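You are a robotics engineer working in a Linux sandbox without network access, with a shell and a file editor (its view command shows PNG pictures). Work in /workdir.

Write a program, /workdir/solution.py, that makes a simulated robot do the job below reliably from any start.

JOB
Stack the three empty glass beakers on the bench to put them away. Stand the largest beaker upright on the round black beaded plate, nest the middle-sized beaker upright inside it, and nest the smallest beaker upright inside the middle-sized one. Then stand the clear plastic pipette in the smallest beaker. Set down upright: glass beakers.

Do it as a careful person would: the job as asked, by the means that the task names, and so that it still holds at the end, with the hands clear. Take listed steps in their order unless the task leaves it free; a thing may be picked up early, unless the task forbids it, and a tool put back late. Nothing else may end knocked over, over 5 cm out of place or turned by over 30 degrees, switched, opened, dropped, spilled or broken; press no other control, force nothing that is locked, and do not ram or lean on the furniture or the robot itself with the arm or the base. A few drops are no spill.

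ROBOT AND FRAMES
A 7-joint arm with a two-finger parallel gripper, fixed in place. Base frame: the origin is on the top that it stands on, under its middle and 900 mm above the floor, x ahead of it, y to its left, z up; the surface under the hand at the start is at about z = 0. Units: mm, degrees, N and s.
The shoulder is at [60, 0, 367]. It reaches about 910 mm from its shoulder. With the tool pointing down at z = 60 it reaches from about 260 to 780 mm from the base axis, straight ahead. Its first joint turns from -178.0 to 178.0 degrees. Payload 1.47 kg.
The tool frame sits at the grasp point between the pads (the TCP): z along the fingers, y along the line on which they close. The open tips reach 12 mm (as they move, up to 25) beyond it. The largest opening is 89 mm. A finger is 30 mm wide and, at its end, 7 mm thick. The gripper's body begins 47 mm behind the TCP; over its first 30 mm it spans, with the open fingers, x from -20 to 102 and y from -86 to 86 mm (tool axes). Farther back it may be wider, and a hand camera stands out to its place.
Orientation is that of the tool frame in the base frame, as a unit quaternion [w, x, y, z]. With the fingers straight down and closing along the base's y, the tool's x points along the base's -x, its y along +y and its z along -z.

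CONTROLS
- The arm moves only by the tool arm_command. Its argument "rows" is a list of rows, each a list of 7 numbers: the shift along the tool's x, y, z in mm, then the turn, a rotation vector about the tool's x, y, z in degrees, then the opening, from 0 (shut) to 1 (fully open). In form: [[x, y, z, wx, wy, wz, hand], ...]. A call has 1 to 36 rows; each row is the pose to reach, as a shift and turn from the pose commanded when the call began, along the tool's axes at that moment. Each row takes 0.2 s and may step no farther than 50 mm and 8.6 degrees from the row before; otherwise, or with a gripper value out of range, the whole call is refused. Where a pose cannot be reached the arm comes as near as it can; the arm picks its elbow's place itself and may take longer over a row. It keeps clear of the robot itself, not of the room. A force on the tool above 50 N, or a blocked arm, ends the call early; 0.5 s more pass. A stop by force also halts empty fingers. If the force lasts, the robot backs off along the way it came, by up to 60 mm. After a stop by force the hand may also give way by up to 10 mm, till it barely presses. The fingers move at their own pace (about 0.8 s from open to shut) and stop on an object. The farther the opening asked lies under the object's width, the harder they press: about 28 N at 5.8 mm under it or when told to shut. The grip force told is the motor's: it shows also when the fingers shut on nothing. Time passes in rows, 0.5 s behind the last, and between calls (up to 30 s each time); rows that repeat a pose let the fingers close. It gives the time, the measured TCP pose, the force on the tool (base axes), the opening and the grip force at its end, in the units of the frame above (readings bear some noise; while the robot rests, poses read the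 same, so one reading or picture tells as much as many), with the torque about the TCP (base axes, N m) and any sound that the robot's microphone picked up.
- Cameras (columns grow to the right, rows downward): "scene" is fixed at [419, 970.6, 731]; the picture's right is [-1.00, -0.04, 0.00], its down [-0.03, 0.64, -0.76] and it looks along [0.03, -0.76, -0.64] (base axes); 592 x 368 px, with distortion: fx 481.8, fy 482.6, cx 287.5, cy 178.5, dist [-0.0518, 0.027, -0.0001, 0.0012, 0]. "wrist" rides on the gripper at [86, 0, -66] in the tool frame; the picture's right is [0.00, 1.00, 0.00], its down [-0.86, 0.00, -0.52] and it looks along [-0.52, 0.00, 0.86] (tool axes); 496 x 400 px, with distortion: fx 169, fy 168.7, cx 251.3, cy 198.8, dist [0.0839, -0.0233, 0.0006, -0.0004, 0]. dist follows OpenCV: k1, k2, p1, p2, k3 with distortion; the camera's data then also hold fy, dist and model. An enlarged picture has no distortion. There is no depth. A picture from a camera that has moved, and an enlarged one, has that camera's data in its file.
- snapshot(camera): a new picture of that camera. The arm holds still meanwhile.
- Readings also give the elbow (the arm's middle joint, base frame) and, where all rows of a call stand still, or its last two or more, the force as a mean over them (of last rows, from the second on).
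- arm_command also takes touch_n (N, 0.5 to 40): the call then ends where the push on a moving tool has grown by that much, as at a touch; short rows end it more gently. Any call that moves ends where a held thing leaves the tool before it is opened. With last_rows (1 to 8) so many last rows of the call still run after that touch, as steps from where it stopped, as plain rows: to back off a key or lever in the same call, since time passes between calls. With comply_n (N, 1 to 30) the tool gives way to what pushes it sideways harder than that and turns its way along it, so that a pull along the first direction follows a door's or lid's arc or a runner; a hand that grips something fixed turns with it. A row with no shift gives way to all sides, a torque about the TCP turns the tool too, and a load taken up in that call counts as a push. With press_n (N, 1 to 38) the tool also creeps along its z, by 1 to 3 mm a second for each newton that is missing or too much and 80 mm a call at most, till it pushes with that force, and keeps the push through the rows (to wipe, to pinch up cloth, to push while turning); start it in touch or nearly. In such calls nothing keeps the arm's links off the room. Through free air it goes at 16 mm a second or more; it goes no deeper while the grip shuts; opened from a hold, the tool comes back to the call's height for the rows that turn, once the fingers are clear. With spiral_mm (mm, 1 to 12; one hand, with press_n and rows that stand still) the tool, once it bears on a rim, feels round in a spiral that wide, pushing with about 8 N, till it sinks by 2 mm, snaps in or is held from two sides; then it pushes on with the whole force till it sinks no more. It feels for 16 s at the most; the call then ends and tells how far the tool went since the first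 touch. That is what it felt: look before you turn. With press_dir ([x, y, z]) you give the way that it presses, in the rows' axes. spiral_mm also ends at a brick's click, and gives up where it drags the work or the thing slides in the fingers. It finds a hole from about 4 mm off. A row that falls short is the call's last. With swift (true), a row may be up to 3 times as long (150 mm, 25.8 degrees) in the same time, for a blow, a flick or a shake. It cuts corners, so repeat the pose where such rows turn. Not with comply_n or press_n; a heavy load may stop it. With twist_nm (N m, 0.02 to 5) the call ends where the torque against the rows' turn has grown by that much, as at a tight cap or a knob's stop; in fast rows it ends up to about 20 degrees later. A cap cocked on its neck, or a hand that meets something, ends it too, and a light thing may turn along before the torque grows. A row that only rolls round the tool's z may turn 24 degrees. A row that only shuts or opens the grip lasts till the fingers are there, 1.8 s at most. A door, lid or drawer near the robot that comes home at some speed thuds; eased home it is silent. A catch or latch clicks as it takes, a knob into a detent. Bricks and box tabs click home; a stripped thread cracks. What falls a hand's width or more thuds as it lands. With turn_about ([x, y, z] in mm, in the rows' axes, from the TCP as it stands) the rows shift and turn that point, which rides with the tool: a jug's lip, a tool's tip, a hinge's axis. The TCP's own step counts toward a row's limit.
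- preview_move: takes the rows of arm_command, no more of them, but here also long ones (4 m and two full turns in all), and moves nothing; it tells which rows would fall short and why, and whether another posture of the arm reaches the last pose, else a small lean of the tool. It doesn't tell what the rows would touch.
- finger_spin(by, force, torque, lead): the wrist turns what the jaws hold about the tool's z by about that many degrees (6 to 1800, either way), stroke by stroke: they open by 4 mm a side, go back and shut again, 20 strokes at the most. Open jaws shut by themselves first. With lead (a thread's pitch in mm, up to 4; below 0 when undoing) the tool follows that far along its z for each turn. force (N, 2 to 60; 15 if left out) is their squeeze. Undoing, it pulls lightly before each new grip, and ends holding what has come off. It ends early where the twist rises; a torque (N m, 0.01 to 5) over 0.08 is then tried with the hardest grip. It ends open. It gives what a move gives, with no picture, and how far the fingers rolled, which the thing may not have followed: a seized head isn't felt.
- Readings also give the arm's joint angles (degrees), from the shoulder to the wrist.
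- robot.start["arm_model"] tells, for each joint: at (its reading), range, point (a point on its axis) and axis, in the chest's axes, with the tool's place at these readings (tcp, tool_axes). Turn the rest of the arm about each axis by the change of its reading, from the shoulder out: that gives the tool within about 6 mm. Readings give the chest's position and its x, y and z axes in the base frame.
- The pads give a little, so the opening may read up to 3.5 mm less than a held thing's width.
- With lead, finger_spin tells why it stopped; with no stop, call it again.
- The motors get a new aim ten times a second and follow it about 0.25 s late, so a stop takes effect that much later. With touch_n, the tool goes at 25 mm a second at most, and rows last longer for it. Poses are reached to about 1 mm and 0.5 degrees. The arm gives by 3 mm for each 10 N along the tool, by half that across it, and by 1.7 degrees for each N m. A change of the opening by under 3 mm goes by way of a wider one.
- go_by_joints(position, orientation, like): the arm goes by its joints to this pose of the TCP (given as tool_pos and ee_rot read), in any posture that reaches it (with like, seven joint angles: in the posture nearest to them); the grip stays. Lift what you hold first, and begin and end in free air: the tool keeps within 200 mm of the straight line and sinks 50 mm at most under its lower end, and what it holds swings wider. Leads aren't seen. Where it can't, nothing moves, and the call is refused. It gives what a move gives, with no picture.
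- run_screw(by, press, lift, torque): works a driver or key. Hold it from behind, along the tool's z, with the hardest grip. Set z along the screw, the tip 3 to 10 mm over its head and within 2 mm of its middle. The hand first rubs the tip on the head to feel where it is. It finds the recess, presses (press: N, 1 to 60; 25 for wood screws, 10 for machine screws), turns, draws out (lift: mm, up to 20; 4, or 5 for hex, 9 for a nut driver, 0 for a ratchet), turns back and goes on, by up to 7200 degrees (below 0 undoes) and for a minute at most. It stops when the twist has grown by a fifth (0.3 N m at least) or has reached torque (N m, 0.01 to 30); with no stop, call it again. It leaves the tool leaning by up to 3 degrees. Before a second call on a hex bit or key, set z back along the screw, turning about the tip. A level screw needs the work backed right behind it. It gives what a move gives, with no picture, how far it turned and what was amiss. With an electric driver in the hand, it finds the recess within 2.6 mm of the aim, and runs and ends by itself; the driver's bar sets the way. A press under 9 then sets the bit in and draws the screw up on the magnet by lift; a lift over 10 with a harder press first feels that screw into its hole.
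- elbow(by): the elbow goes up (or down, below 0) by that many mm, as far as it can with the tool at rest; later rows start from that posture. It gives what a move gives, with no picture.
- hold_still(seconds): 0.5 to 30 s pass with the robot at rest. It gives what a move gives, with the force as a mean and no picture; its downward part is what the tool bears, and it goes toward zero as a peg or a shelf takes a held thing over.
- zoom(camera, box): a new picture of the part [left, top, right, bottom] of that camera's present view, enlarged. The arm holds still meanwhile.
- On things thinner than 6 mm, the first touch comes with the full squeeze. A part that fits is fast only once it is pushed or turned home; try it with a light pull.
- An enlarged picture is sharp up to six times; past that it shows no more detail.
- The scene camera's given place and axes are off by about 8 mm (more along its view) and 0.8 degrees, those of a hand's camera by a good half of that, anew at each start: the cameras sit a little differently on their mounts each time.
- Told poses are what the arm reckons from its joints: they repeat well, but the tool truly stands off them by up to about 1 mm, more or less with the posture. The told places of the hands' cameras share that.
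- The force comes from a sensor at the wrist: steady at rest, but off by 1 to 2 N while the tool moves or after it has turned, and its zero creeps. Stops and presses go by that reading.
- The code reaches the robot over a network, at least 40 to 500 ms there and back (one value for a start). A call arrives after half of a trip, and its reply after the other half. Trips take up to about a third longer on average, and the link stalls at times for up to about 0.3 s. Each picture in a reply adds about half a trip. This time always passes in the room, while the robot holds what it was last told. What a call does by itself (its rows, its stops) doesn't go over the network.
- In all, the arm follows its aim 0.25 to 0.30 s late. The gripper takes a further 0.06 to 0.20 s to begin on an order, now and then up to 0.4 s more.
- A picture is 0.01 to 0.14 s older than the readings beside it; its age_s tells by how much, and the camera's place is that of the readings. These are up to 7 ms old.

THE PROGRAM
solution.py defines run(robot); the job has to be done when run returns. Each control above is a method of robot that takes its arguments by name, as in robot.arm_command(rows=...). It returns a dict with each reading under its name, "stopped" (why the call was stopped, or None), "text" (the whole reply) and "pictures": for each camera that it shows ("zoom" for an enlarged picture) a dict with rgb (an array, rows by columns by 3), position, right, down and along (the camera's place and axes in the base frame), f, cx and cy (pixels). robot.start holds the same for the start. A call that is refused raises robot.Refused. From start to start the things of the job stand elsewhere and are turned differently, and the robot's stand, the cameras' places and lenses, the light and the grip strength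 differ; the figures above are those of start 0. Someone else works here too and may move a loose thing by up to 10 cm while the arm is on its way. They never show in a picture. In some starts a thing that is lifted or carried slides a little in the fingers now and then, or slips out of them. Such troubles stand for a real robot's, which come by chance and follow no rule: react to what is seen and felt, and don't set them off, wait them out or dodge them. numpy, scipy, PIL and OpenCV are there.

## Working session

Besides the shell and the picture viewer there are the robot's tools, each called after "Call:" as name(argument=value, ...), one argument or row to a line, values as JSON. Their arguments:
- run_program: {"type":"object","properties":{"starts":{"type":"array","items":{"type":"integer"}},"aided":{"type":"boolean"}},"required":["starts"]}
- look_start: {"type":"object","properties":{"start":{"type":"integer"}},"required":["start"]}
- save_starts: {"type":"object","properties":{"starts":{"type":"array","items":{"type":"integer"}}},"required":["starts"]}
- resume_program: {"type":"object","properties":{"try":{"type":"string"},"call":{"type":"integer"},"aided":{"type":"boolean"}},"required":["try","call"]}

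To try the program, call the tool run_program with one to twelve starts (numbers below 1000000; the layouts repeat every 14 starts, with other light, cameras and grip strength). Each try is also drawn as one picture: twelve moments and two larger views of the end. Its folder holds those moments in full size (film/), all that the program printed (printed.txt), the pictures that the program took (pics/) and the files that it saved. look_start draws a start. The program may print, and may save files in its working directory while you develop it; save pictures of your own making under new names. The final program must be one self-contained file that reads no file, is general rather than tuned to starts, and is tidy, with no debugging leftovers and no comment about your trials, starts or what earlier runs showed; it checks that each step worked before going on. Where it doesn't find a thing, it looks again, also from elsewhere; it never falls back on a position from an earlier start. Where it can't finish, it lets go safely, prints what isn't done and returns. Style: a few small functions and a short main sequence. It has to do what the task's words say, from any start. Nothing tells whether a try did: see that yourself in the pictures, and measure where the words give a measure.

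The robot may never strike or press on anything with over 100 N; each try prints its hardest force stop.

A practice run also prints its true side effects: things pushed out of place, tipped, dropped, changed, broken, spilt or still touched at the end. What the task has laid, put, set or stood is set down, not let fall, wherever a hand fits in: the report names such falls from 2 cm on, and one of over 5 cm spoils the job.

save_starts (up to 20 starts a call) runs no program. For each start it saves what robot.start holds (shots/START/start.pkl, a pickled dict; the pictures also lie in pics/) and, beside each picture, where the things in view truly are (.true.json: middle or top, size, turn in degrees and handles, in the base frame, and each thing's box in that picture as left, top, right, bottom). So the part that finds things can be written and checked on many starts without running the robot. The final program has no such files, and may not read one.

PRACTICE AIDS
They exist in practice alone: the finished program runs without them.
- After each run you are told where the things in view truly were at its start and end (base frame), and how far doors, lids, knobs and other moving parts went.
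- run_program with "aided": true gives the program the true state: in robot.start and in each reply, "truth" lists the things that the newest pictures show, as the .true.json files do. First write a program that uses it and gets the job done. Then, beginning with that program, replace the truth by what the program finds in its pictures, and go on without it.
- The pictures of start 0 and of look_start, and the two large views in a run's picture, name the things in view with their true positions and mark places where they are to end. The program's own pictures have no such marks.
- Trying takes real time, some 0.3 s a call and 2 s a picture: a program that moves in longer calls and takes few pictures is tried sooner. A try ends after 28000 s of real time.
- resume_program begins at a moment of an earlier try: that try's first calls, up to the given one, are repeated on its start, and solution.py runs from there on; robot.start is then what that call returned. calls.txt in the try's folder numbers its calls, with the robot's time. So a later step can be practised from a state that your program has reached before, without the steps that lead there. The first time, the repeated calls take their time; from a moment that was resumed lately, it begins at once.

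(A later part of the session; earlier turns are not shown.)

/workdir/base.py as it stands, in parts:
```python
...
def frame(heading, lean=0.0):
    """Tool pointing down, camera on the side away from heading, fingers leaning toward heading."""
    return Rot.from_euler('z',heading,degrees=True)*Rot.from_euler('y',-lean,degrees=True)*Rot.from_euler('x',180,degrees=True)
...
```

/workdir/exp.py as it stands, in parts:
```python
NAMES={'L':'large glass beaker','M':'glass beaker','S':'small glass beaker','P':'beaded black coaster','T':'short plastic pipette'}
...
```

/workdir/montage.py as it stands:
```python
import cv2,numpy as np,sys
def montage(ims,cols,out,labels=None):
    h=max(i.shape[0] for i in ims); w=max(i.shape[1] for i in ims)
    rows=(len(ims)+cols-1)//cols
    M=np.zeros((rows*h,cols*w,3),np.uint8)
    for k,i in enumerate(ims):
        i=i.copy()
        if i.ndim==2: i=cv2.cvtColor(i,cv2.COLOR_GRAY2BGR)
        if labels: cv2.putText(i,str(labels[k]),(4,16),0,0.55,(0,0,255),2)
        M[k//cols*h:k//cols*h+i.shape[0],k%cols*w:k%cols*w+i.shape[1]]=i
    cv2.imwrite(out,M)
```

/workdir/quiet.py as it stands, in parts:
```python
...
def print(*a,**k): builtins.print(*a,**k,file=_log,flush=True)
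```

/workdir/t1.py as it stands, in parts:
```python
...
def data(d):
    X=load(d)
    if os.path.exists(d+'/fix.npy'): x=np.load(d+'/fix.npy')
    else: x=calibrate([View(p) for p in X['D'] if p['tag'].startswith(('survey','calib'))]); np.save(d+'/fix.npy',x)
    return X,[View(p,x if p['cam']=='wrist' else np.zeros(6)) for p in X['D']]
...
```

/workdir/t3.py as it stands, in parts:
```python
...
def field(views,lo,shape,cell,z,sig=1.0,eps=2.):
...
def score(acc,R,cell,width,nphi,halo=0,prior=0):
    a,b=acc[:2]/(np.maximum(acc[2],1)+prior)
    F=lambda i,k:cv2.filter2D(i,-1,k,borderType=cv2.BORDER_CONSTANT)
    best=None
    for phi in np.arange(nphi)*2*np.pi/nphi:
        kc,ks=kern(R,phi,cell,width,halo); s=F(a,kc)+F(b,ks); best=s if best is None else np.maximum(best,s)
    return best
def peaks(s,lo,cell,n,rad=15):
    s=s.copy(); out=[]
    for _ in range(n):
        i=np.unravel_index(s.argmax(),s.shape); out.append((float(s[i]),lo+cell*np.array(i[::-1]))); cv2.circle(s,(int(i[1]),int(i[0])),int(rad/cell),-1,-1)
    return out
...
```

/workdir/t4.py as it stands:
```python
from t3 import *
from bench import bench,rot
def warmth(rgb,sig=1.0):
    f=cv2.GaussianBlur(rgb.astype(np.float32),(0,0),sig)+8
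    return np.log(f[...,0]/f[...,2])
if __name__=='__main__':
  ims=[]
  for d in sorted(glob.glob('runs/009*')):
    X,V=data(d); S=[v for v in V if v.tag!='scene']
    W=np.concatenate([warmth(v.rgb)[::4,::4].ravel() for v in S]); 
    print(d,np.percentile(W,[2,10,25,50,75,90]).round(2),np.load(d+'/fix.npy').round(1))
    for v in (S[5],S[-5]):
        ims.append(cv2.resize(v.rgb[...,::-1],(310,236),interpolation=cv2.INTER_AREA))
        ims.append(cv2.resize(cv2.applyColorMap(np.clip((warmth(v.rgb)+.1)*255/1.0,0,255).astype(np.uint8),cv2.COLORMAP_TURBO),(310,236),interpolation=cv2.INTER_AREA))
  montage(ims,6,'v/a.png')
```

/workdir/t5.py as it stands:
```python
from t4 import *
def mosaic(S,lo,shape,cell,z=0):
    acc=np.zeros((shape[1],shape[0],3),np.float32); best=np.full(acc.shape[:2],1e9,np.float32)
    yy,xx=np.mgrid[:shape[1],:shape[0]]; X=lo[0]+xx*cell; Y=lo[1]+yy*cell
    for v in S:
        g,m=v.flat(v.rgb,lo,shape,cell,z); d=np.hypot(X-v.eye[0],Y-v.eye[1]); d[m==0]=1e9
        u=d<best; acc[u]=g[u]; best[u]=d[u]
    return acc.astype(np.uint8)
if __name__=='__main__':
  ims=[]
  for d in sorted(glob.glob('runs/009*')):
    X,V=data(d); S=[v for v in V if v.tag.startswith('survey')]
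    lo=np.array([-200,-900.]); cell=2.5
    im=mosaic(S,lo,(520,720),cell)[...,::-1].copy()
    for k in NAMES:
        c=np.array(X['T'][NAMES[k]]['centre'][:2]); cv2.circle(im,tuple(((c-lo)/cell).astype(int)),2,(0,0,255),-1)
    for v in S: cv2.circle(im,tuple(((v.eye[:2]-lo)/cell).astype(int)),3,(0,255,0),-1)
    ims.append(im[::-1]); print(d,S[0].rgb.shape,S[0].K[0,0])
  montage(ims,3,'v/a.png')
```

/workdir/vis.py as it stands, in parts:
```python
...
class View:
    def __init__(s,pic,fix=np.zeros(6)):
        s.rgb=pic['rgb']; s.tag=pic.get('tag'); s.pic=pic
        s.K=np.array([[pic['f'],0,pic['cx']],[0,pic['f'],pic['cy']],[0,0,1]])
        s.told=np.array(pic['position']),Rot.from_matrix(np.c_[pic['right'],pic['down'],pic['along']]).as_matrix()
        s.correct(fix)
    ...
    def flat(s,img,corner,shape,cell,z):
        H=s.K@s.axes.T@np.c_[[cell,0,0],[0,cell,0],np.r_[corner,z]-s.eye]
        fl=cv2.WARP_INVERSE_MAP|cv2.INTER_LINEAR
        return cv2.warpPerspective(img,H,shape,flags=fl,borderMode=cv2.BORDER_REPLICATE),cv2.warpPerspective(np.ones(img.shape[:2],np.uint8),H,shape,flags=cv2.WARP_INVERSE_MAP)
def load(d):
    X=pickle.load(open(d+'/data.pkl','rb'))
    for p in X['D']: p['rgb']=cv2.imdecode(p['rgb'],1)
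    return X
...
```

View /workdir/v/a.png

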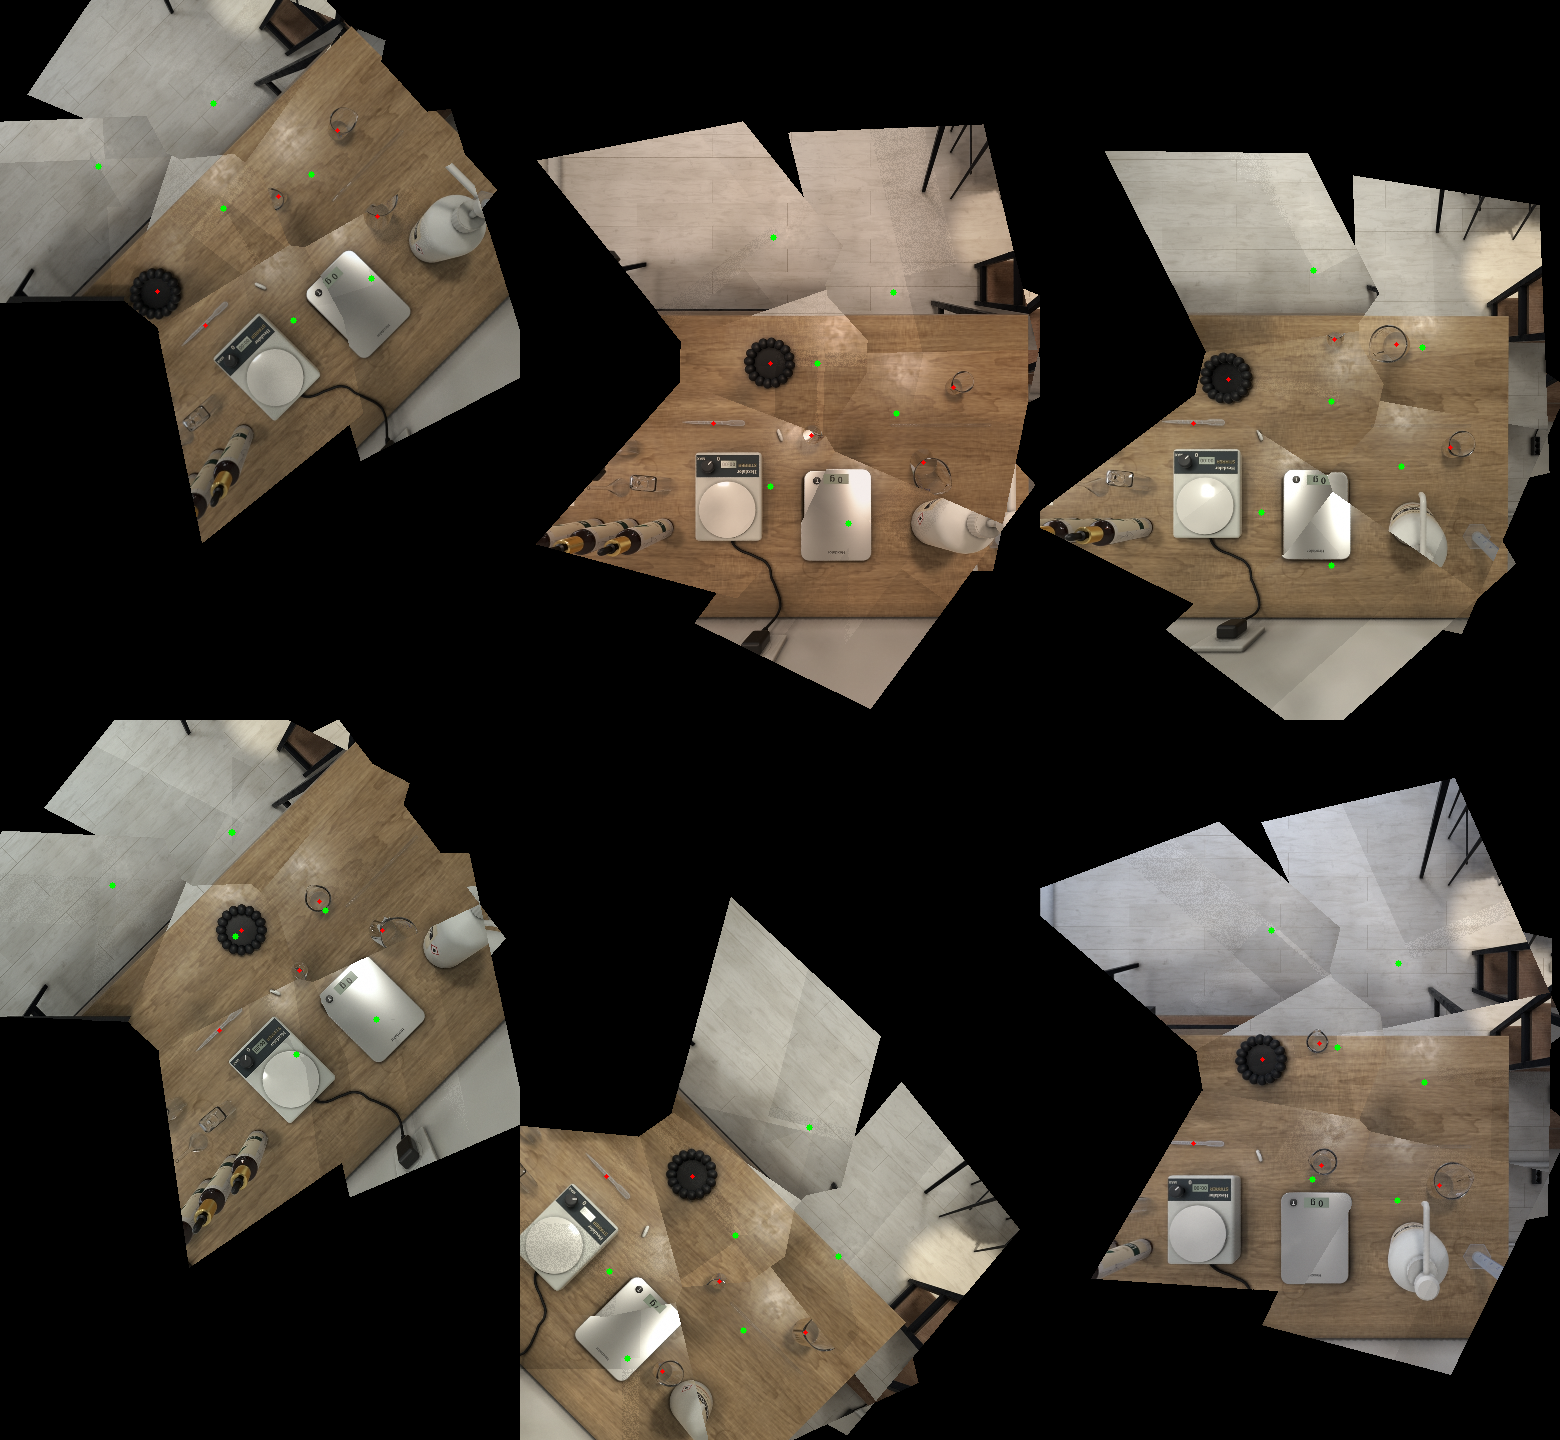

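```bash
cd /workdir; cat > t6.py <<'E'
from t5 import *
def woodmask(S):
    W=np.concatenate([warmth(v.rgb)[::4,::4].ravel() for v in S])
    q=np.clip((W+.3)*200,0,255).astype(np.uint8); t=cv2.threshold(q,0,1,cv2.THRESH_OTSU)[0]/200-.3
    return t,W[W<t].mean(),W[W>t].mean()
if __name__=='__main__':
  for d in sorted(glob.glob('runs/009*')):
    X,V=data(d); S=[v for v in V if v.tag.startswith(('survey','calib'))]
    t,a,b=woodmask(S); print(d,round(t,2),round(a,2),round(b,2))
    lo=np.array([-300,-900.]); shape=(1300,1800)
    wood=np.zeros(shape[::-1],np.float32); seen=wood.copy()
    for v in S:
        g,m=v.flat((warmth(v.rgb)>t).astype(np.float32),lo,shape,1.0,0); wood+=g*m; seen+=m
    wood/=np.maximum(seen,1); wb=cv2.blur(wood,(70,70))
    for k in 'LMS':
        c=np.array(X['T'][NAMES[k]]['centre'][:2]); R,z=R0[k]; t0=time.time()
        acc=field(S,lo,shape,1.0,z,0.7,2)
        s=score(acc,R-1,1.0,1.0,8,0.5,1)*(wb>0.5); pk=peaks(s,lo,1.0,4,40)
        i=(c-lo).astype(int)
        print(' ',k,[(round(a,2),int(np.linalg.norm(p-c))) for a,p in pk],round(time.time()-t0,1),wb[i[1],i[0]].round(2))
E
python3 t6.py
```

```text
runs/009_start17 0.26 0.08 0.45
  L [(0.3, 0), (0.16, 243), (0.14, 418), (0.14, 132)] 1.9 0.98
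  M [(0.36, 2), (0.25, 823), (0.22, 222), (0.2, 906)] 1.4 0.97
  S [(0.33, 2), (0.26, 226), (0.17, 717), (0.17, 228)] 1.5 0.96
runs/009_start21 0.4 0.22 0.6
  L [(0.35, 2), (0.14, 462), (0.13, 261), (0.13, 688)] 1.4 0.92
  M [(0.34, 1), (0.26, 461), (0.26, 542), (0.2, 369)] 1.4 0.8
  S [(0.35, 2), (0.18, 925), (0.18, 403), (0.18, 759)] 1.5 0.96
runs/009_start22 0.29 0.12 0.47
  L [(0.27, 2), (0.15, 574), (0.15, 238), (0.15, 287)] 1.4 0.86
  M [(0.34, 0), (0.26, 821), (0.2, 283), (0.19, 656)] 1.4 0.94
  S [(0.33, 2), (0.2, 424), (0.19, 399), (0.18, 424)] 1.7 0.9
runs/009_start26 0.24 0.06 0.42
  L [(0.38, 1), (0.15, 713), (0.14, 418), (0.13, 481)] 1.9 0.87
  M [(0.35, 0), (0.27, 718), (0.14, 272), (0.14, 636)] 2.1 0.94
  S [(0.3, 1), (0.18, 176), (0.17, 465), (0.17, 548)] 2.2 0.94
runs/009_start37 0.28 0.11 0.46
  L [(0.31, 1), (0.15, 520), (0.15, 657), (0.14, 727)] 2.0 0.93
  M [(0.3, 2), (0.18, 595), (0.17, 543), (0.16, 262)] 2.1 0.96
  S [(0.37, 0), (0.18, 530), (0.17, 616), (0.17, 531)] 2.1 0.96
runs/009_start38 0.18 0.0 0.37
  L [(0.3, 2), (0.15, 96), (0.14, 418), (0.13, 82)] 1.8 0.96
  M [(0.37, 1), (0.17, 253), (0.17, 216), (0.17, 407)] 1.8 0.87
  S [(0.41, 1), (0.26, 312), (0.18, 534), (0.18, 477)] 1.8 0.71
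```

```bash
cd /workdir
cat > t7.py <<'E'
from t6 import *
ims=[]
for d in sorted(glob.glob('runs/008*')):
    X,V=data(d); t=X['T'][NAMES['T']]; c=np.array(t['centre'][:2]); print(t)
    for v in V:
        if v.tag in('T0','T1'):
            cell=.3; n=700; lo=c-n/2*cell
            im=v.flat(v.rgb,lo,(n,n),cell,5)[0][...,::-1]
            M=cv2.getRotationMatrix2D((n/2,n/2),t['yaw']-87,1); im=cv2.warpAffine(im,M,(n,n))[n//2-70:n//2+70]
            b=np.log(im[...,0].astype(np.float32)+10); b=np.clip(128+(b-np.median(b))*200,0,255).astype(np.uint8)
            ims+= [im,b]
montage(ims,2,'v/a.png')
E
python3 t7.py
```

```text
{'name': 'short plastic pipette', 'centre': [348.0, 123.0, 5.0], 'size': [13.0, 13.0, 156.0], 'yaw': 132.0, 'tilt': 88, 'foot_top_z': [-6.0, 16.0]}
{'name': 'short plastic pipette', 'centre': [233.0, -110.0, 5.0], 'size': [13.0, 13.0, 156.0], 'yaw': 87.0, 'tilt': 88, 'foot_top_z': [-6.0, 16.0]}
{'name': 'short plastic pipette', 'centre': [17.0, -242.0, 5.0], 'size': [13.0, 13.0, 156.0], 'yaw': 42.0, 'tilt': 88, 'foot_top_z': [-6.0, 16.0]}
{'name': 'short plastic pipette', 'centre': [183.0, -160.0, 5.0], 'size': [13.0, 13.0, 156.0], 'yaw': 87.0, 'tilt': 88, 'foot_top_z': [-6.0, 16.0]}
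```

View /workdir/v/a.png

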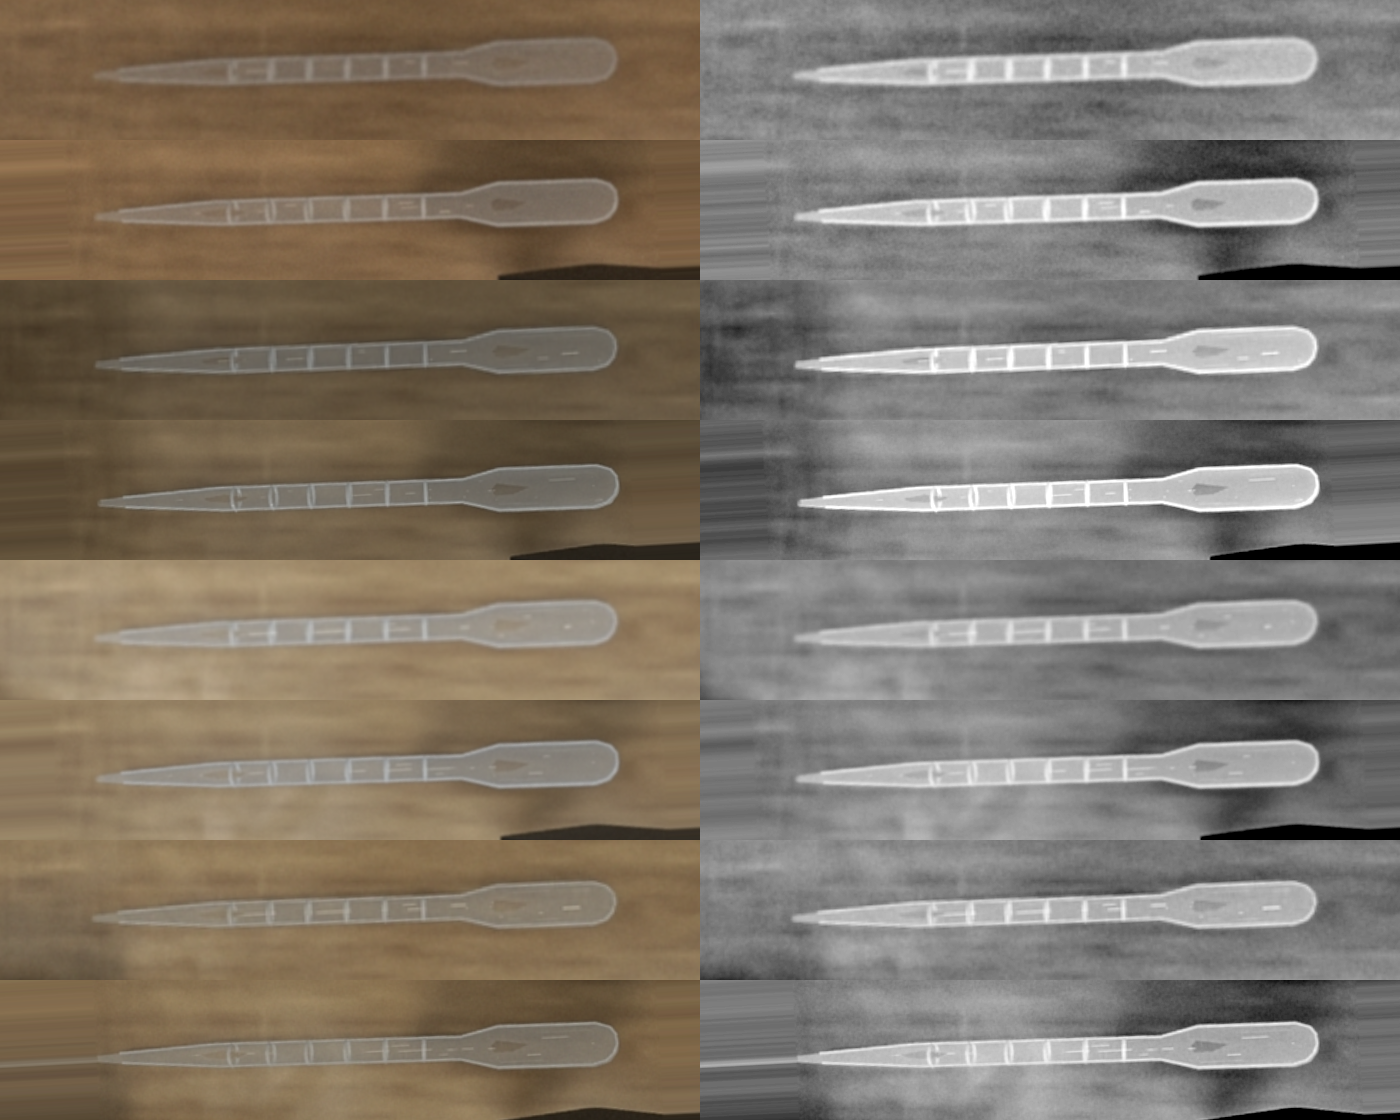

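```bash
cd /workdir; mkdir -p src; cat > src/a_head.py <<'E'
"""Nest three glass beakers on the beaded plate and stand the pipette in the smallest one.

Everything is found by its outline in the hand camera's pictures. A beaker leaves no room for
fingers round the next smaller one, so those two are held from within, by spreading the fingers.
Units are mm, degrees and N; places are in the base frame.
"""
from dataclasses import dataclass

import cv2
import numpy as np
from scipy.optimize import least_squares
from scipy.spatial import cKDTree
from scipy.spatial.transform import Rotation

OPEN = 88.9                          # the gripper's largest opening
SHOULDER = np.array([60.0, 0, 0])    # the foot of the axis that the arm swings round
HIGH = 300                           # at this height the hand passes over all that is on the bench
UP = np.array([0, 0, 1.0])
LEVEL = Rotation.identity()


class Setback(Exception):
    """A step did not go as planned."""


# ---------------------------------------------------------------- geometry

def heading(point):
    return np.degrees(np.arctan2(point[1], point[0] - SHOULDER[0]))


def apart(a, b):
    """Distance between two points, seen from above."""
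    return np.hypot(a[0] - b[0], a[1] - b[1])


def wrap(angle):
    return (angle + 180) % 360 - 180


def toward(angle):
    return np.array([np.cos(np.radians(angle)), np.sin(np.radians(angle)), 0])


def tool_frame(facing, lean=0):
    """Fingers down, with the camera on the side of `facing` and the fingers leaning that way."""
    return Rotation.from_euler('ZYX', [facing, -lean, 180], degrees=True)


def facing_and_lean(rot):
    facing, pitch, _ = rot.as_euler('ZYX', degrees=True)
    return facing, -pitch


def box(xs, ys, zs, step=12):
    """Points that fill a box."""
    axes = [np.linspace(a, b, 2 + int(abs(b - a) / step)) for a, b in (xs, ys, zs)]
    return np.stack(np.meshgrid(*axes), -1).reshape(-1, 3)


def fingers(width):
    """The fingers and their links, as boxes in the tool frame."""
    tip, knuckle = 25 - 13 * (width / OPEN) ** 2, 60 + 26 * width / OPEN
    parts = [((-15, 15), (width / 2, width / 2 + 12), (-35, tip)),
             ((-20, 20), (width / 2, width / 2 + 30), (-50, tip - 45)),
             ((-20, 20), (0, knuckle), (-90, -50))]
    return [box(*part) * [1, side, 1] for part in parts for side in (-1, 1)]


def hand_shape(width):
    """Points that fill the fingers, the gripper's body, its camera and the wrist."""
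    return np.vstack(fingers(width) + [box((-37, 37), (-50, 50), (-160, -55), 20),
                                       box((-70, -35), (-30, 30), (-130, -85), 20),
                                       box((37, 102), (-18, 18), (-130, -50), 20),
                                       box((-45, 45), (-45, 45), (-280, -160), 25)])


# ---------------------------------------------------------------- the things of the job

@dataclass(eq=False)
class Thing:
    name: str
    radius: float
    height: float
    spot: np.ndarray = None    # the middle of its foot, where it was last seen
    turn: float = 0.0

    def shape(self):
        """Points that fill it, relative to its spot."""
        ring = self.radius * np.array([toward(a) for a in range(0, 360, 15)])
        return np.vstack([ring + z * UP for z in np.linspace(0, self.height, 8)])


@dataclass(eq=False)
class Beaker(Thing):
    floor: float = 0.0     # thickness of its bottom
    spread: float = 0.0    # the opening that holds it from within; 0 if it is held from outside
    cell, order, sure = 0.3, 2, 0.28
    turns, nearby = np.arange(0, 360, 45), np.arange(0, 360, 15)

    @property
    def level(self):
        return self.height - 1

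    def outline(self, x, y):
        """Signed distance from the outer edge of the rim, with the spout along x."""
        spout = 0.2 * np.exp(-0.5 * (np.arctan2(y, x) / 0.37) ** 2)
        return np.hypot(x, y) - self.radius * (1 + spout)

    @staticmethod
    def shade(rgb):
        return np.log(cv2.cvtColor(rgb, cv2.COLOR_RGB2GRAY) + np.float32(20))


class Plate(Thing):
    floor, level = 7, 11
    cell, order, sure = 1.2, 1, 0.3
    turns = nearby = np.zeros(1)
    shade = staticmethod(Beaker.shade)

    def outline(self, x, y):
        return np.hypot(x, y) - (self.radius - 2)


class Pipette(Thing):
    level = 5
    cell, order, sure = 0.6, 1, 0.3
    turns, nearby = np.arange(0, 360, 3), np.arange(-6, 6.1, 0.75)

    def outline(self, x, y):
        """Signed distance from its edge, with the bulb along x."""
        half = np.interp(x, [-78, -70, -38, 32, 43, 72, 78], [1, 2, 4, 4, 6.7, 6.7, 3.5])
        return np.maximum(np.abs(y) - half, np.abs(x) - self.radius)

    def shape(self):
        return np.outer(np.linspace(-1, 1, 15), self.radius * toward(self.turn)) + self.height * UP

    @staticmethod
    def shade(rgb):
        return warmth(rgb)


E
cat > src/b_see.py <<'E'
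# ---------------------------------------------------------------- pictures

def warmth(rgb):
    """How much redder than blue each pixel is: high on wood, in shadow as well."""
    colour = cv2.GaussianBlur(rgb.astype(np.float32), (0, 0), 1) + 8
    return np.log(colour[..., 0] / colour[..., 2])


class View:
    """An undistorted picture, the place of its camera and the part that the hand leaves free."""

    def __init__(self, picture, fix=np.zeros(6), hidden=()):
        self.rgb = picture['rgb']
        self.lens = np.array([[picture['f'], 0, picture['cx']], [0, picture['f'], picture['cy']], [0, 0, 1]])
        self.told = np.array(picture['position']), np.c_[picture['right'], picture['down'], picture['along']]
        self.correct(fix)
        self.free = np.ones(self.rgb.shape[:2], np.uint8)
        for part in hidden:
            cv2.fillConvexPoly(self.free, cv2.convexHull(self.pixels(part).astype(np.int32)), 0)

    def correct(self, fix):
        """Shift and turn the camera by `fix`, in its own axes, from where it is said to be."""
        place, axes = self.told
        self.eye = place + axes @ fix[:3]
        self.axes = axes @ Rotation.from_rotvec(fix[3:], degrees=True).as_matrix()

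    def pixels(self, points):
        rays = (points - self.eye) @ self.axes @ self.lens.T
        return rays[:, :2] / np.maximum(rays[:, 2:], 1)

    def on_bench(self, pixels):
        rays = np.c_[pixels, np.ones(len(pixels))] @ np.linalg.inv(self.lens).T @ self.axes.T
        return self.eye - rays * self.eye[2] / np.minimum(rays[:, 2:], -1e-3)

    def flatten(self, image, middle, half, cell, plane=LEVEL):
        """The image laid on a square of a plane, and a mask of the cells that it really shows."""
        n = int(half / cell)
        ex, ey = plane.apply([[cell, 0, 0], [0, cell, 0]])
        warp = self.lens @ self.axes.T @ np.c_[ex, ey, middle - n * (ex + ey) - self.eye]
        size, inverse = (2 * n + 1, 2 * n + 1), cv2.WARP_INVERSE_MAP
        flat = cv2.warpPerspective(image, warp, size, None, inverse | cv2.INTER_LINEAR, cv2.BORDER_REPLICATE)
        index = np.arange(2 * n + 1, dtype=np.float32)
        ahead = warp[2, 0] * index + warp[2, 1] * index[:, None] + warp[2, 2] > 0
        return flat, cv2.warpPerspective(self.free, warp, size, None, inverse) * ahead


def grain(view, half=330, cell=0.8):
    """Pixels and descriptors of marks in the wood that can be recognised from another side."""
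    middle = view.on_bench([np.array(view.free.shape[::-1]) / 2])[0]
    gray, mask = view.flatten(cv2.cvtColor(view.rgb, cv2.COLOR_RGB2GRAY), middle, half, cell)
    gray = gray.astype(np.float32)
    gray = np.clip(600 * gray / (cv2.GaussianBlur(gray, (0, 0), 12) + 1) - 472, 0, 255).astype(np.uint8)
    sift = cv2.SIFT_create(1500)
    marks = sift.detect(gray, cv2.erode(mask, np.ones((15, 15))))
    for mark in marks:
        mark.angle = 0
    marks, descriptors = sift.compute(gray, marks)
    places = middle + cell * (np.array([[*m.pt, 0] for m in marks]).reshape(-1, 3) - int(half / cell) * (1 - UP))
    return places, view.pixels(places), descriptors


def calibrate(views):
    """Correct the hand camera's mounting, so that all views agree on where the wood's marks are."""
    marked = [(view, *grain(view)) for view in views]
    marked = [entry for entry in marked if len(entry[1]) > 10]
    pairs = []
    for k, (one, places, pixels, looks) in enumerate(marked):
        for other, places2, pixels2, looks2 in marked[:k]:
            if np.linalg.norm(one.eye - other.eye) > 5:
                near = np.uint8(cdist(places, places2) < 30)
                best = cv2.BFMatcher().knnMatch(looks, looks2, 2, near)
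                same = [m[0] for m in best if len(m) == 2 and m[0].distance < 0.65 * m[1].distance]
                if len(same) > 10:
                    pairs.append((one, pixels[[m.queryIdx for m in same]],
                                  other, pixels2[[m.trainIdx for m in same]]))

    def misfit(fix):
        for view in views:
            view.correct(fix)
        gaps = [(one.on_bench(a) - other.on_bench(b))[:, :2].ravel() for one, a, other, b in pairs]
        return np.concatenate(gaps + [fix * np.repeat([0.05, 0.5], 3)])

    fix = np.zeros(6)
    for scale in (5, 1, 0.5):
        fix = least_squares(misfit, fix, loss='cauchy', f_scale=scale).x
    misfit(fix)
    return fix


def edges(views, thing, middle, half, cell, plane):
    """The direction of the edges on a plane, as complex numbers, averaged over the views."""
    total, count = 0, 0
    for view in views:
        flat, mask = view.flatten(thing.shade(view.rgb), middle, half, cell, plane)
        mask = cv2.erode(mask, np.ones((7, 7)))
        flat = cv2.GaussianBlur(flat, (0, 0), SIG)
        slope = (cv2.Sobel(flat, -1, 1, 0) + 1j * cv2.Sobel(flat, -1, 0, 1)) * mask
        noise = 2 * np.median(np.abs(slope[mask > 0])) if mask.any() else 1
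        total = total + (slope / np.hypot(np.abs(slope), noise + 1e-6)) ** thing.order
        count = count + mask
    return np.complex64(total / (np.maximum(count, 1) + (len(views) > 1)))


def stencil(thing, turn, cell):
    """The edges that the thing makes when it is turned so."""
    n = int(1.2 * thing.radius / cell) + 8
    y, x = np.mgrid[-n:n + 1, -n:n + 1] * cell
    c, s, _ = toward(turn)
    gap = thing.outline(c * x + s * y, c * y - s * x) / cell + OFF
    dy, dx = np.gradient(gap)
    line, halo = np.exp(-0.5 * (gap / WID) ** 2), np.exp(-0.5 * (gap / WID - 3) ** 2)
    return np.complex64((line - HALO * halo) / line.sum() * np.exp(1j * thing.order * np.arctan2(dy, dx)))


def matches(views, thing, middle, reach, cell, turns, plane=LEVEL):
    """Yield (score, place, turn) of the best fits of the thing's outline within reach, best first."""
    field = edges(views, thing, middle, reach + 1.2 * thing.radius + 8 * cell, cell, plane)
    score, best_turn = np.zeros((2, *field.shape), np.float32)
    for turn in turns:
        kernel = stencil(thing, turn, cell)
        fit = sum(cv2.filter2D(part(field), -1, part(kernel), borderType=cv2.BORDER_CONSTANT)
                  for part in (np.real, np.imag))
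        best_turn[fit > score] = turn
        score = np.maximum(score, fit)
    offset = (np.indices(score.shape, np.float32) - len(score) // 2) * cell
    score[np.hypot(*offset) > reach] = 0
    while True:
        row, column = np.unravel_index(score.argmax(), score.shape)
        y, x = offset[:, row, column]
        yield score[row, column], middle + plane.apply([x, y, 0]), wrap(best_turn[row, column])
        cv2.circle(score, (int(column), int(row)), int(EXCL / cell), 0, -1)


E
sed -i 's/^from scipy.spatial import cKDTree/from scipy.spatial import cKDTree\nfrom scipy.spatial.distance import cdist/' src/a_head.py
cat > t8.py <<'E'
import pickle,glob,time,os,sys,itertools
exec(open('src/a_head.py').read()+open('src/b_see.py').read())
from montage import montage
SIG,OFF,WID,HALO,EXCL=0.9,0.7,1.3,0.6,10
NAMES={'L':'large glass beaker','M':'glass beaker','S':'small glass beaker','P':'beaded black coaster','T':'short plastic pipette'}
TH={'L':Beaker('L',36.2,95),'M':Beaker('M',27.2,73),'S':Beaker('S',23.2,60),'P':Plate('P',62.5,21),'T':Pipette('T',78,13)}
def data(d):
    X=pickle.load(open(d+'/data.pkl','rb')); V=[]; fix=np.load(d+'/fix.npy')
    for p in X['D']:
        p['rgb']=cv2.imdecode(p['rgb'],1); t,R=p['tool']
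        v=View(p,fix,[t+b@R.T for b in fingers(p['width'])]) if p['cam']=='wrist' else View(p)
        v.tag=p['tag']; v.pic=p; V.append(v)
    return X,V
if __name__=='__main__':
  ims=[]
  for d in sorted(glob.glob('runs/008*')):
    X,V=data(d); print(d)
    for k,t in TH.items():
        c=np.array(X['T'][NAMES[k]]['centre']); c[2]=t.level; print(' ',k,end=' ')
        for v in V:
            if v.tag[0]==k:
                t0=time.time(); an=X['T'][NAMES[k]]['yaw']-87 if k=='T' else 0
                m=matches([v],t,c,25,t.cell,an+t.nearby); (a,p,tu),(b,q,_)=next(m),next(m)
                print(f'{a:.2f}/{b:.2f}',(p-c)[:2].round(1),round(tu-an,1),end=' | ')
                if v.free.min()==0: im=v.rgb[...,::-1].copy(); im[v.free==0,2]=120; ims.append(cv2.resize(im,(248,200)))
        print(round(time.time()-t0,1))
  montage(ims[:24],6,'v/a.png')
E
python3 t8.py
```

```text
runs/008_start15
  L 0.50/0.24 [0.6 1.5] -60.0 | 0.61/0.20 [0.9 0.6] -60.0 | 0.55/0.20 [0.6 0.3] -60.0 | 1.4
  M 0.54/0.17 [1.5 0.3] 90.0 | 0.63/0.17 [0.9 0.3] 90.0 | 0.64/0.21 [ 0.9 -0.3] 90.0 | 0.8
  S 0.49/0.17 [-0.3 -0.6] 150.0 | 0.50/0.20 [ 0.3 -0.6] 150.0 | 0.36/0.13 [ 0.3 -0.6] 150.0 | 0.7
  P 0.32/0.24 [  9.6 -10.8] 0.0 | 0.0
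  T 0.44/0.40 [-16.8 -16.8] -2.2 | 0.46/0.43 [-16.2 -15.6] -1.5 | 0.8
runs/008_start16
  L 0.56/0.17 [ 0.3 -0.6] 30.0 | 0.59/0.20 [ 0.  -0.6] 30.0 | 0.61/0.20 [-0.3 -0.3] 30.0 | 0.9
  M 0.63/0.17 [ 0.  -0.6] 75.0 | 0.66/0.22 [ 0.  -0.3] 75.0 | 0.64/0.19 [0. 0.] 75.0 | 0.6
  S 0.56/0.15 [ 0.3 -0.3] -30.0 | 0.62/0.20 [ 0.  -0.3] -15.0 | 0.64/0.19 [-0.3 -0.3] -15.0 | 0.5
  P 0.26/0.25 [12.  -4.8] 0.0 | 0.0
  T 0.44/0.40 [-23.4   2.4] -2.2 | 0.46/0.43 [-19.2   1.8] -2.2 | 0.6
runs/008_start23
  L 0.55/0.20 [ 0.9 -0.9] -180.0 | 0.65/0.25 [ 0.3 -0.6] -180.0 | 0.63/0.21 [ 0.3 -0.6] -180.0 | 1.2
  M 0.52/0.21 [ 0.3 -0.6] -150.0 | 0.63/0.20 [ 0.3 -0.3] -150.0 | 0.64/0.25 [ 0.3 -0.3] -150.0 | 0.8
  S 0.57/0.15 [0.3 0. ] -180.0 | 0.60/0.14 [0.6 0.3] -180.0 | 0.40/0.15 [0.3 0.3] -180.0 | 0.7
  P 0.26/0.26 [  3.6 -14.4] 0.0 | 0.0
  T 0.47/0.45 [-16.2  17.4] -2.2 | 0.47/0.45 [-14.4  15.6] -1.5 | 0.9
runs/008_start24
  L 0.58/0.20 [ 0.3 -0.3] 15.0 | 0.60/0.21 [ 0.  -0.3] 15.0 | 0.62/0.21 [-0.6 -0.3] 15.0 | 1.4
  M 0.51/0.19 [ 0.  -0.3] 165.0 | 0.55/0.14 [-0.3  0.3] -180.0 | 0.41/0.17 [-0.3 -0.3] -180.0 | 0.9
  S 0.19/0.14 [-21.3   0.9] 75.0 | 0.17/0.12 [-14.7  -4.5] -105.0 | 0.19/0.12 [-0.3 -0.9] -150.0 | 0.5
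  P 0.26/0.22 [  1.2 -13.2] 0.0 | 0.0
  T 0.45/0.44 [-23.4   0.6] -1.5 | 0.46/0.43 [-15.6   0.6] -1.5 | 0.5
```

View /workdir/v/a.png

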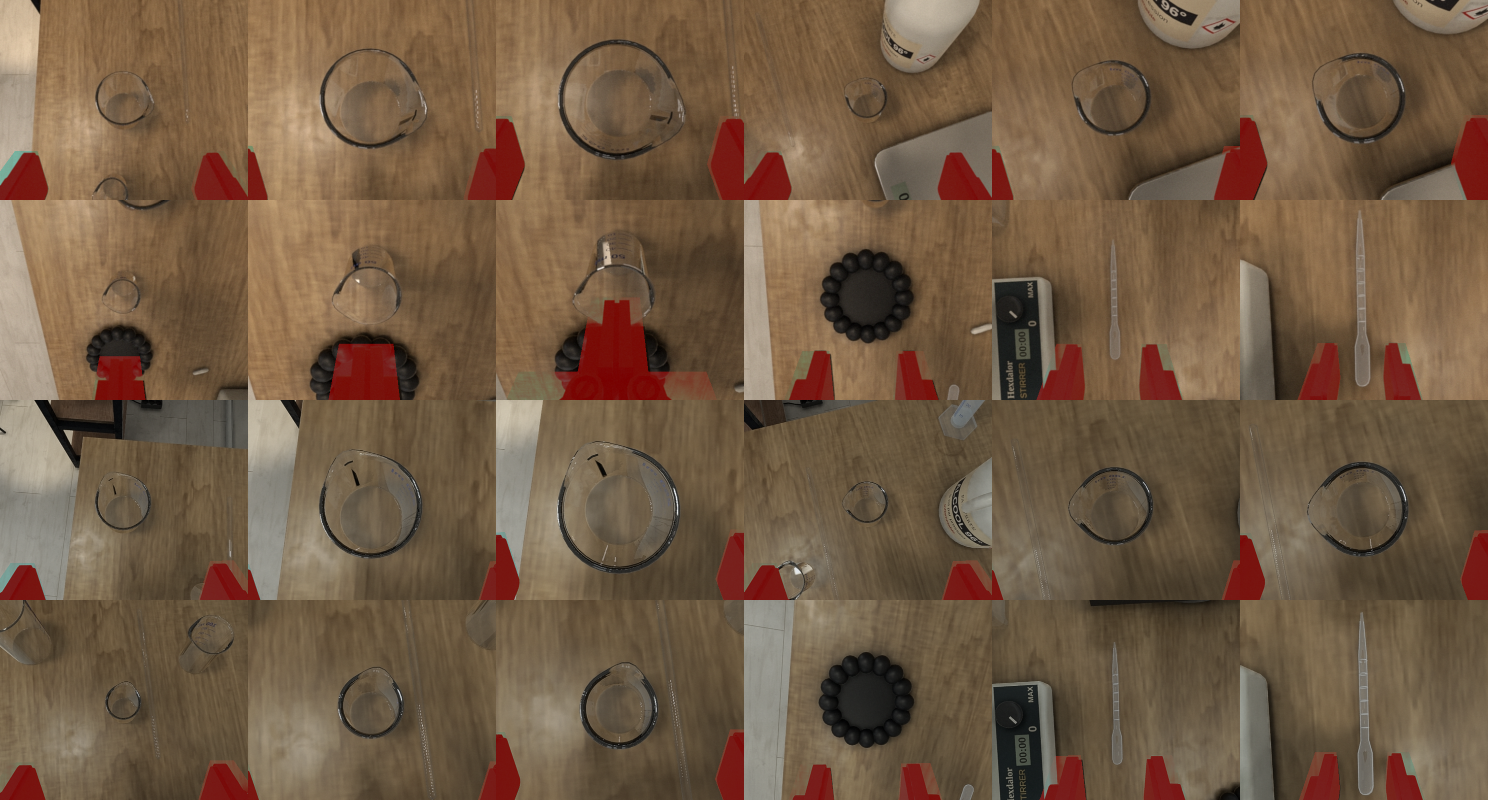

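```bash
cd /workdir; sed -i 's/noise = 2 \* np.median/noise = NZ * np.median/' src/b_see.py; sed -i 's/^SIG,OFF,WID,HALO,EXCL=0.9,0.7,1.3,0.6,10/SIG,OFF,WID,HALO,EXCL,NZ=0.9,0.7,1.3,0.6,10,2/' t8.py
cat > t9.py <<'E'
exec(open('t8.py').read().split("if __name__")[0])
DD=[data(d) for d in sorted(glob.glob('runs/008*'))]
for k in 'PT':
 t=TH[k]
 for OFF,HALO,NZ in ((0,0,2),(0,0,5),(0,0,10),(0,.6,5),(-1,0,5),(1,0,5),(2,0,5)):
  print(k,OFF,HALO,NZ,end=': ')
  for X,V in DD:
    c=np.array(X['T'][NAMES[k]]['centre']); c[2]=t.level
    v=[v for v in V if v.tag[0]==k][-1]; an=X['T'][NAMES[k]]['yaw']-87 if k=='T' else 0
    m=matches([v],t,c,25,t.cell,an+t.nearby); (a,p,tu),(b,q,_)=next(m),next(m)
    print(f'{a:.2f}/{b:.2f}',(p-c)[:2].round(1),round(tu-an,1),end=' | ')
  print()
E
python3 t9.py
```

```text
P 0 0 2: 0.81/0.50 [0. 0.] 0.0 | 0.79/0.46 [0. 0.] 0.0 | 0.80/0.47 [ 1.2 -1.2] 0.0 | 0.77/0.37 [0. 0.] 0.0 | 
P 0 0 5: 0.71/0.36 [0. 0.] 0.0 | 0.69/0.34 [0. 0.] 0.0 | 0.71/0.33 [ 0.  -1.2] 0.0 | 0.69/0.28 [0. 0.] 0.0 | 
P 0 0 10: 0.56/0.25 [0. 0.] 0.0 | 0.54/0.23 [0. 0.] 0.0 | 0.57/0.23 [ 0.  -1.2] 0.0 | 0.57/0.20 [0. 0.] 0.0 | 
P 0 0.6 5: 0.41/0.21 [0. 0.] 0.0 | 0.38/0.18 [0. 0.] 0.0 | 0.36/0.18 [ 1.2 -1.2] 0.0 | 0.40/0.17 [0. 0.] 0.0 | 
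P -1 0 5: 0.75/0.33 [1.2 0. ] 0.0 | 0.74/0.31 [0. 0.] 0.0 | 0.75/0.31 [ 0.  -1.2] 0.0 | 0.74/0.26 [0. 0.] 0.0 | 
P 1 0 5: 0.60/0.38 [1.2 0. ] 0.0 | 0.57/0.36 [0. 0.] 0.0 | 0.59/0.36 [ 0.  -1.2] 0.0 | 0.55/0.30 [0. 0.] 0.0 | 
P 2 0 5: 0.45/0.39 [3.6 0. ] 0.0 | 0.44/0.36 [ 2.4 -2.4] 0.0 | 0.44/0.37 [ 0.  -3.6] 0.0 | 0.38/0.33 [ 2.4 -1.2] 0.0 | 
T 0 0 2: 0.88/0.82 [1.8 1.2] -1.5 | 0.90/0.78 [2.4 1.2] -2.2 | 0.92/0.81 [ 1.8 -1.8] -1.5 | 0.89/0.78 [2.4 0. ] -1.5 | 
T 0 0 5: 0.85/0.78 [1.8 1.2] -1.5 | 0.88/0.76 [2.4 1.2] -2.2 | 0.89/0.78 [ 1.8 -1.8] -1.5 | 0.85/0.74 [2.4 0. ] -1.5 | 
T 0 0 10: 0.78/0.70 [1.8 1.2] -1.5 | 0.83/0.71 [2.4 1.2] -2.2 | 0.82/0.72 [ 1.8 -1.8] -1.5 | 0.76/0.66 [2.4 0. ] -1.5 | 
T 0 0.6 5: 0.56/0.54 [-6.6 -6.6] -1.5 | 0.60/0.57 [2.4 1.2] -2.2 | 0.58/0.55 [-2.4  3. ] -1.5 | 0.60/0.59 [3. 0.] -1.5 | 
T -1 0 5: 0.91/0.76 [1.8 1.2] -1.5 | 0.92/0.75 [2.4 1.2] -2.2 | 0.93/0.76 [ 1.8 -1.8] -1.5 | 0.88/0.71 [2.4 0. ] -1.5 | 
T 1 0 5: 0.67/0.64 [-5.4 -6. ] -1.5 | 0.68/0.66 [-3.   1.2] -2.2 | 0.71/0.70 [ 1.8 -1.8] -1.5 | 0.66/0.66 [2.4 0. ] -1.5 | 
T 2 0 5: 0.49/0.46 [-15.6 -15.6] -1.5 | 0.48/0.44 [-19.8   1.8] -2.2 | 0.52/0.50 [-15.   16.2] -1.5 | 0.48/0.43 [-16.2   0.6] -1.5 | 
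```

```bash
cd /workdir; python3 - <<'E'
import re
s=open('src/b_see.py').read()
s=s.replace('+ OFF','+ thing.halo').replace('HALO *','thing.halo *').replace('WID','1.3').replace('SIG','0.9').replace('NZ *','2.5 *')
open('src/b_see.py','w').write(s)
s=open('src/a_head.py').read()
s=s.replace("cell, order, sure = 0.3, 2, 0.28","cell, order, halo, sure = 0.3, 2, 0.6, 0.28").replace("cell, order, sure = 1.2, 1, 0.3","cell, order, halo, sure = 1.0, 1, 0, 0.45").replace("cell, order, sure = 0.6, 1, 0.3","cell, order, halo, sure = 0.6, 1, 0, 0.6")
s=s.replace("(self.radius - 2)","(self.radius - 1)").replace("[1, 2, 4, 4, 6.7, 6.7, 3.5]","[1.4, 2.4, 4.5, 4.5, 7.2, 7.2, 4]")
open('src/a_head.py','w').write(s)
E
cat > t10.py <<'E'
exec(open('t8.py').read().split("if __name__")[0])
EXCL=30
VOXEL,SPAN=6,960
ims=[]
for d in sorted(glob.glob('runs/009*')):
    X,V=data(d); S=[v for v in V if v.tag!='scene']; print(d); t0=time.time()
    W=[warmth(v.rgb) for v in S]
    q=np.uint8(np.clip(200*np.concatenate([w[::4,::4].ravel() for w in W])+60,0,255)); limit=(cv2.threshold(q,0,1,cv2.THRESH_OTSU)[0]-60)/200
    masks=[cv2.erode(cv2.medianBlur(np.uint8(w>limit),5),np.ones((5,5))) for w in W]
    lay=[]
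    for z in range(0,HIGH-50,VOXEL):
        L=[v.flatten(m,z*UP,SPAN,VOXEL) for v,m in zip(S,masks)]
        lay.append((sum(a*b for a,b in L),sum(b for a,b in L)))
    wood=np.uint8(lay[0][0]>0.6*lay[0][1])
    top=max(cv2.findContours(cv2.morphologyEx(wood,cv2.MORPH_OPEN,np.ones((5,5))),cv2.RETR_EXTERNAL,cv2.CHAIN_APPROX_SIMPLE)[0],key=cv2.contourArea)
    top=cv2.fillConvexPoly(np.zeros_like(wood),cv2.convexHull(top),1); inner=cv2.erode(top,np.ones((11,11)))
    occ=np.array([(a==0)&(b>0)&(inner>0) for a,b in lay]); hm=(occ*np.arange(1,len(occ)+1)[:,None,None]).max(0)*VOXEL
    im=cv2.applyColorMap(np.uint8(hm),cv2.COLORMAP_TURBO); im[hm==0]=(top[...,None]*80+wood[...,None]*40)[hm==0]
    print(' hull',time.time()-t0,occ.sum())
    mid=np.mean([v.eye for v in S],0)*(1-UP)
    for k,t in TH.items():
        c=np.array(X['T'][NAMES[k]]['centre']); c[2]=t.level; t0=time.time(); cv2.circle(im,tuple(((c[:2]+SPAN)/VOXEL).astype(int)),int(t.radius/VOXEL),(255,255,255),1)
        if len(sys.argv)>1: continue
        m=matches(S,t,mid+t.level*UP,600,t.cell*3.3,t.turns); out=[]
        for a,p,tu in itertools.islice(m,12):
            i=((p[:2]+SPAN)/VOXEL).astype(int)
            if top[i[1],i[0]]: out.append((round(float(a),2),int(apart(p,c)),round(float(cv2.blur(wood*1.,(25,25))[i[1],i[0]]),1)))
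        print(' ',k,out[:4],round(time.time()-t0,1))
    ims.append(cv2.resize(im[::-1,130:],None,fx=2.6,fy=2.6,interpolation=0)[60:-60])
montage(ims,3,'v/a.png')
E
python3 t10.py
```

```text
runs/009_start17
 hull 2.023594617843628 99821
  L [(0.31, 0, 0.9), (0.15, 245, 1.0), (0.14, 419, 0.9), (0.14, 132, 0.7)] 3.3
  M [(0.34, 1, 1.0), (0.25, 823, 0.7), (0.21, 525, 0.5), (0.21, 222, 1.0)] 3.5
  S [(0.34, 1, 1.0), (0.24, 227, 1.0), (0.17, 227, 0.8), (0.16, 319, 0.5)] 3.1
  P [(0.46, 4, 0.4), (0.23, 418, 0.4), (0.21, 610, 0.9), (0.19, 445, 0.2)] 0.3
  T [(0.68, 0, 0.8), (0.53, 32, 0.8), (0.5, 30, 0.8), (0.5, 522, 1.0)] 10.4
runs/009_start21
 hull 2.1565463542938232 98801
  L [(0.33, 1, 0.9), (0.14, 462, 0.9), (0.14, 689, 0.7), (0.13, 260, 0.6)] 3.6
  M [(0.33, 0, 0.9), (0.25, 462, 0.7), (0.2, 169, 0.5), (0.16, 125, 0.6)] 2.8Traceback (most recent call last):
  File "/workdir/t10.py", line 27, in <module>
    if top[i[1],i[0]]: out.append((round(float(a),2),int(apart(p,c)),round(float(cv2.blur(wood*1.,(25,25))[i[1],i[0]]),1)))
       ~~~^^^^^^^^^^^
IndexError: index 321 is out of bounds for axis 1 with size 321
```

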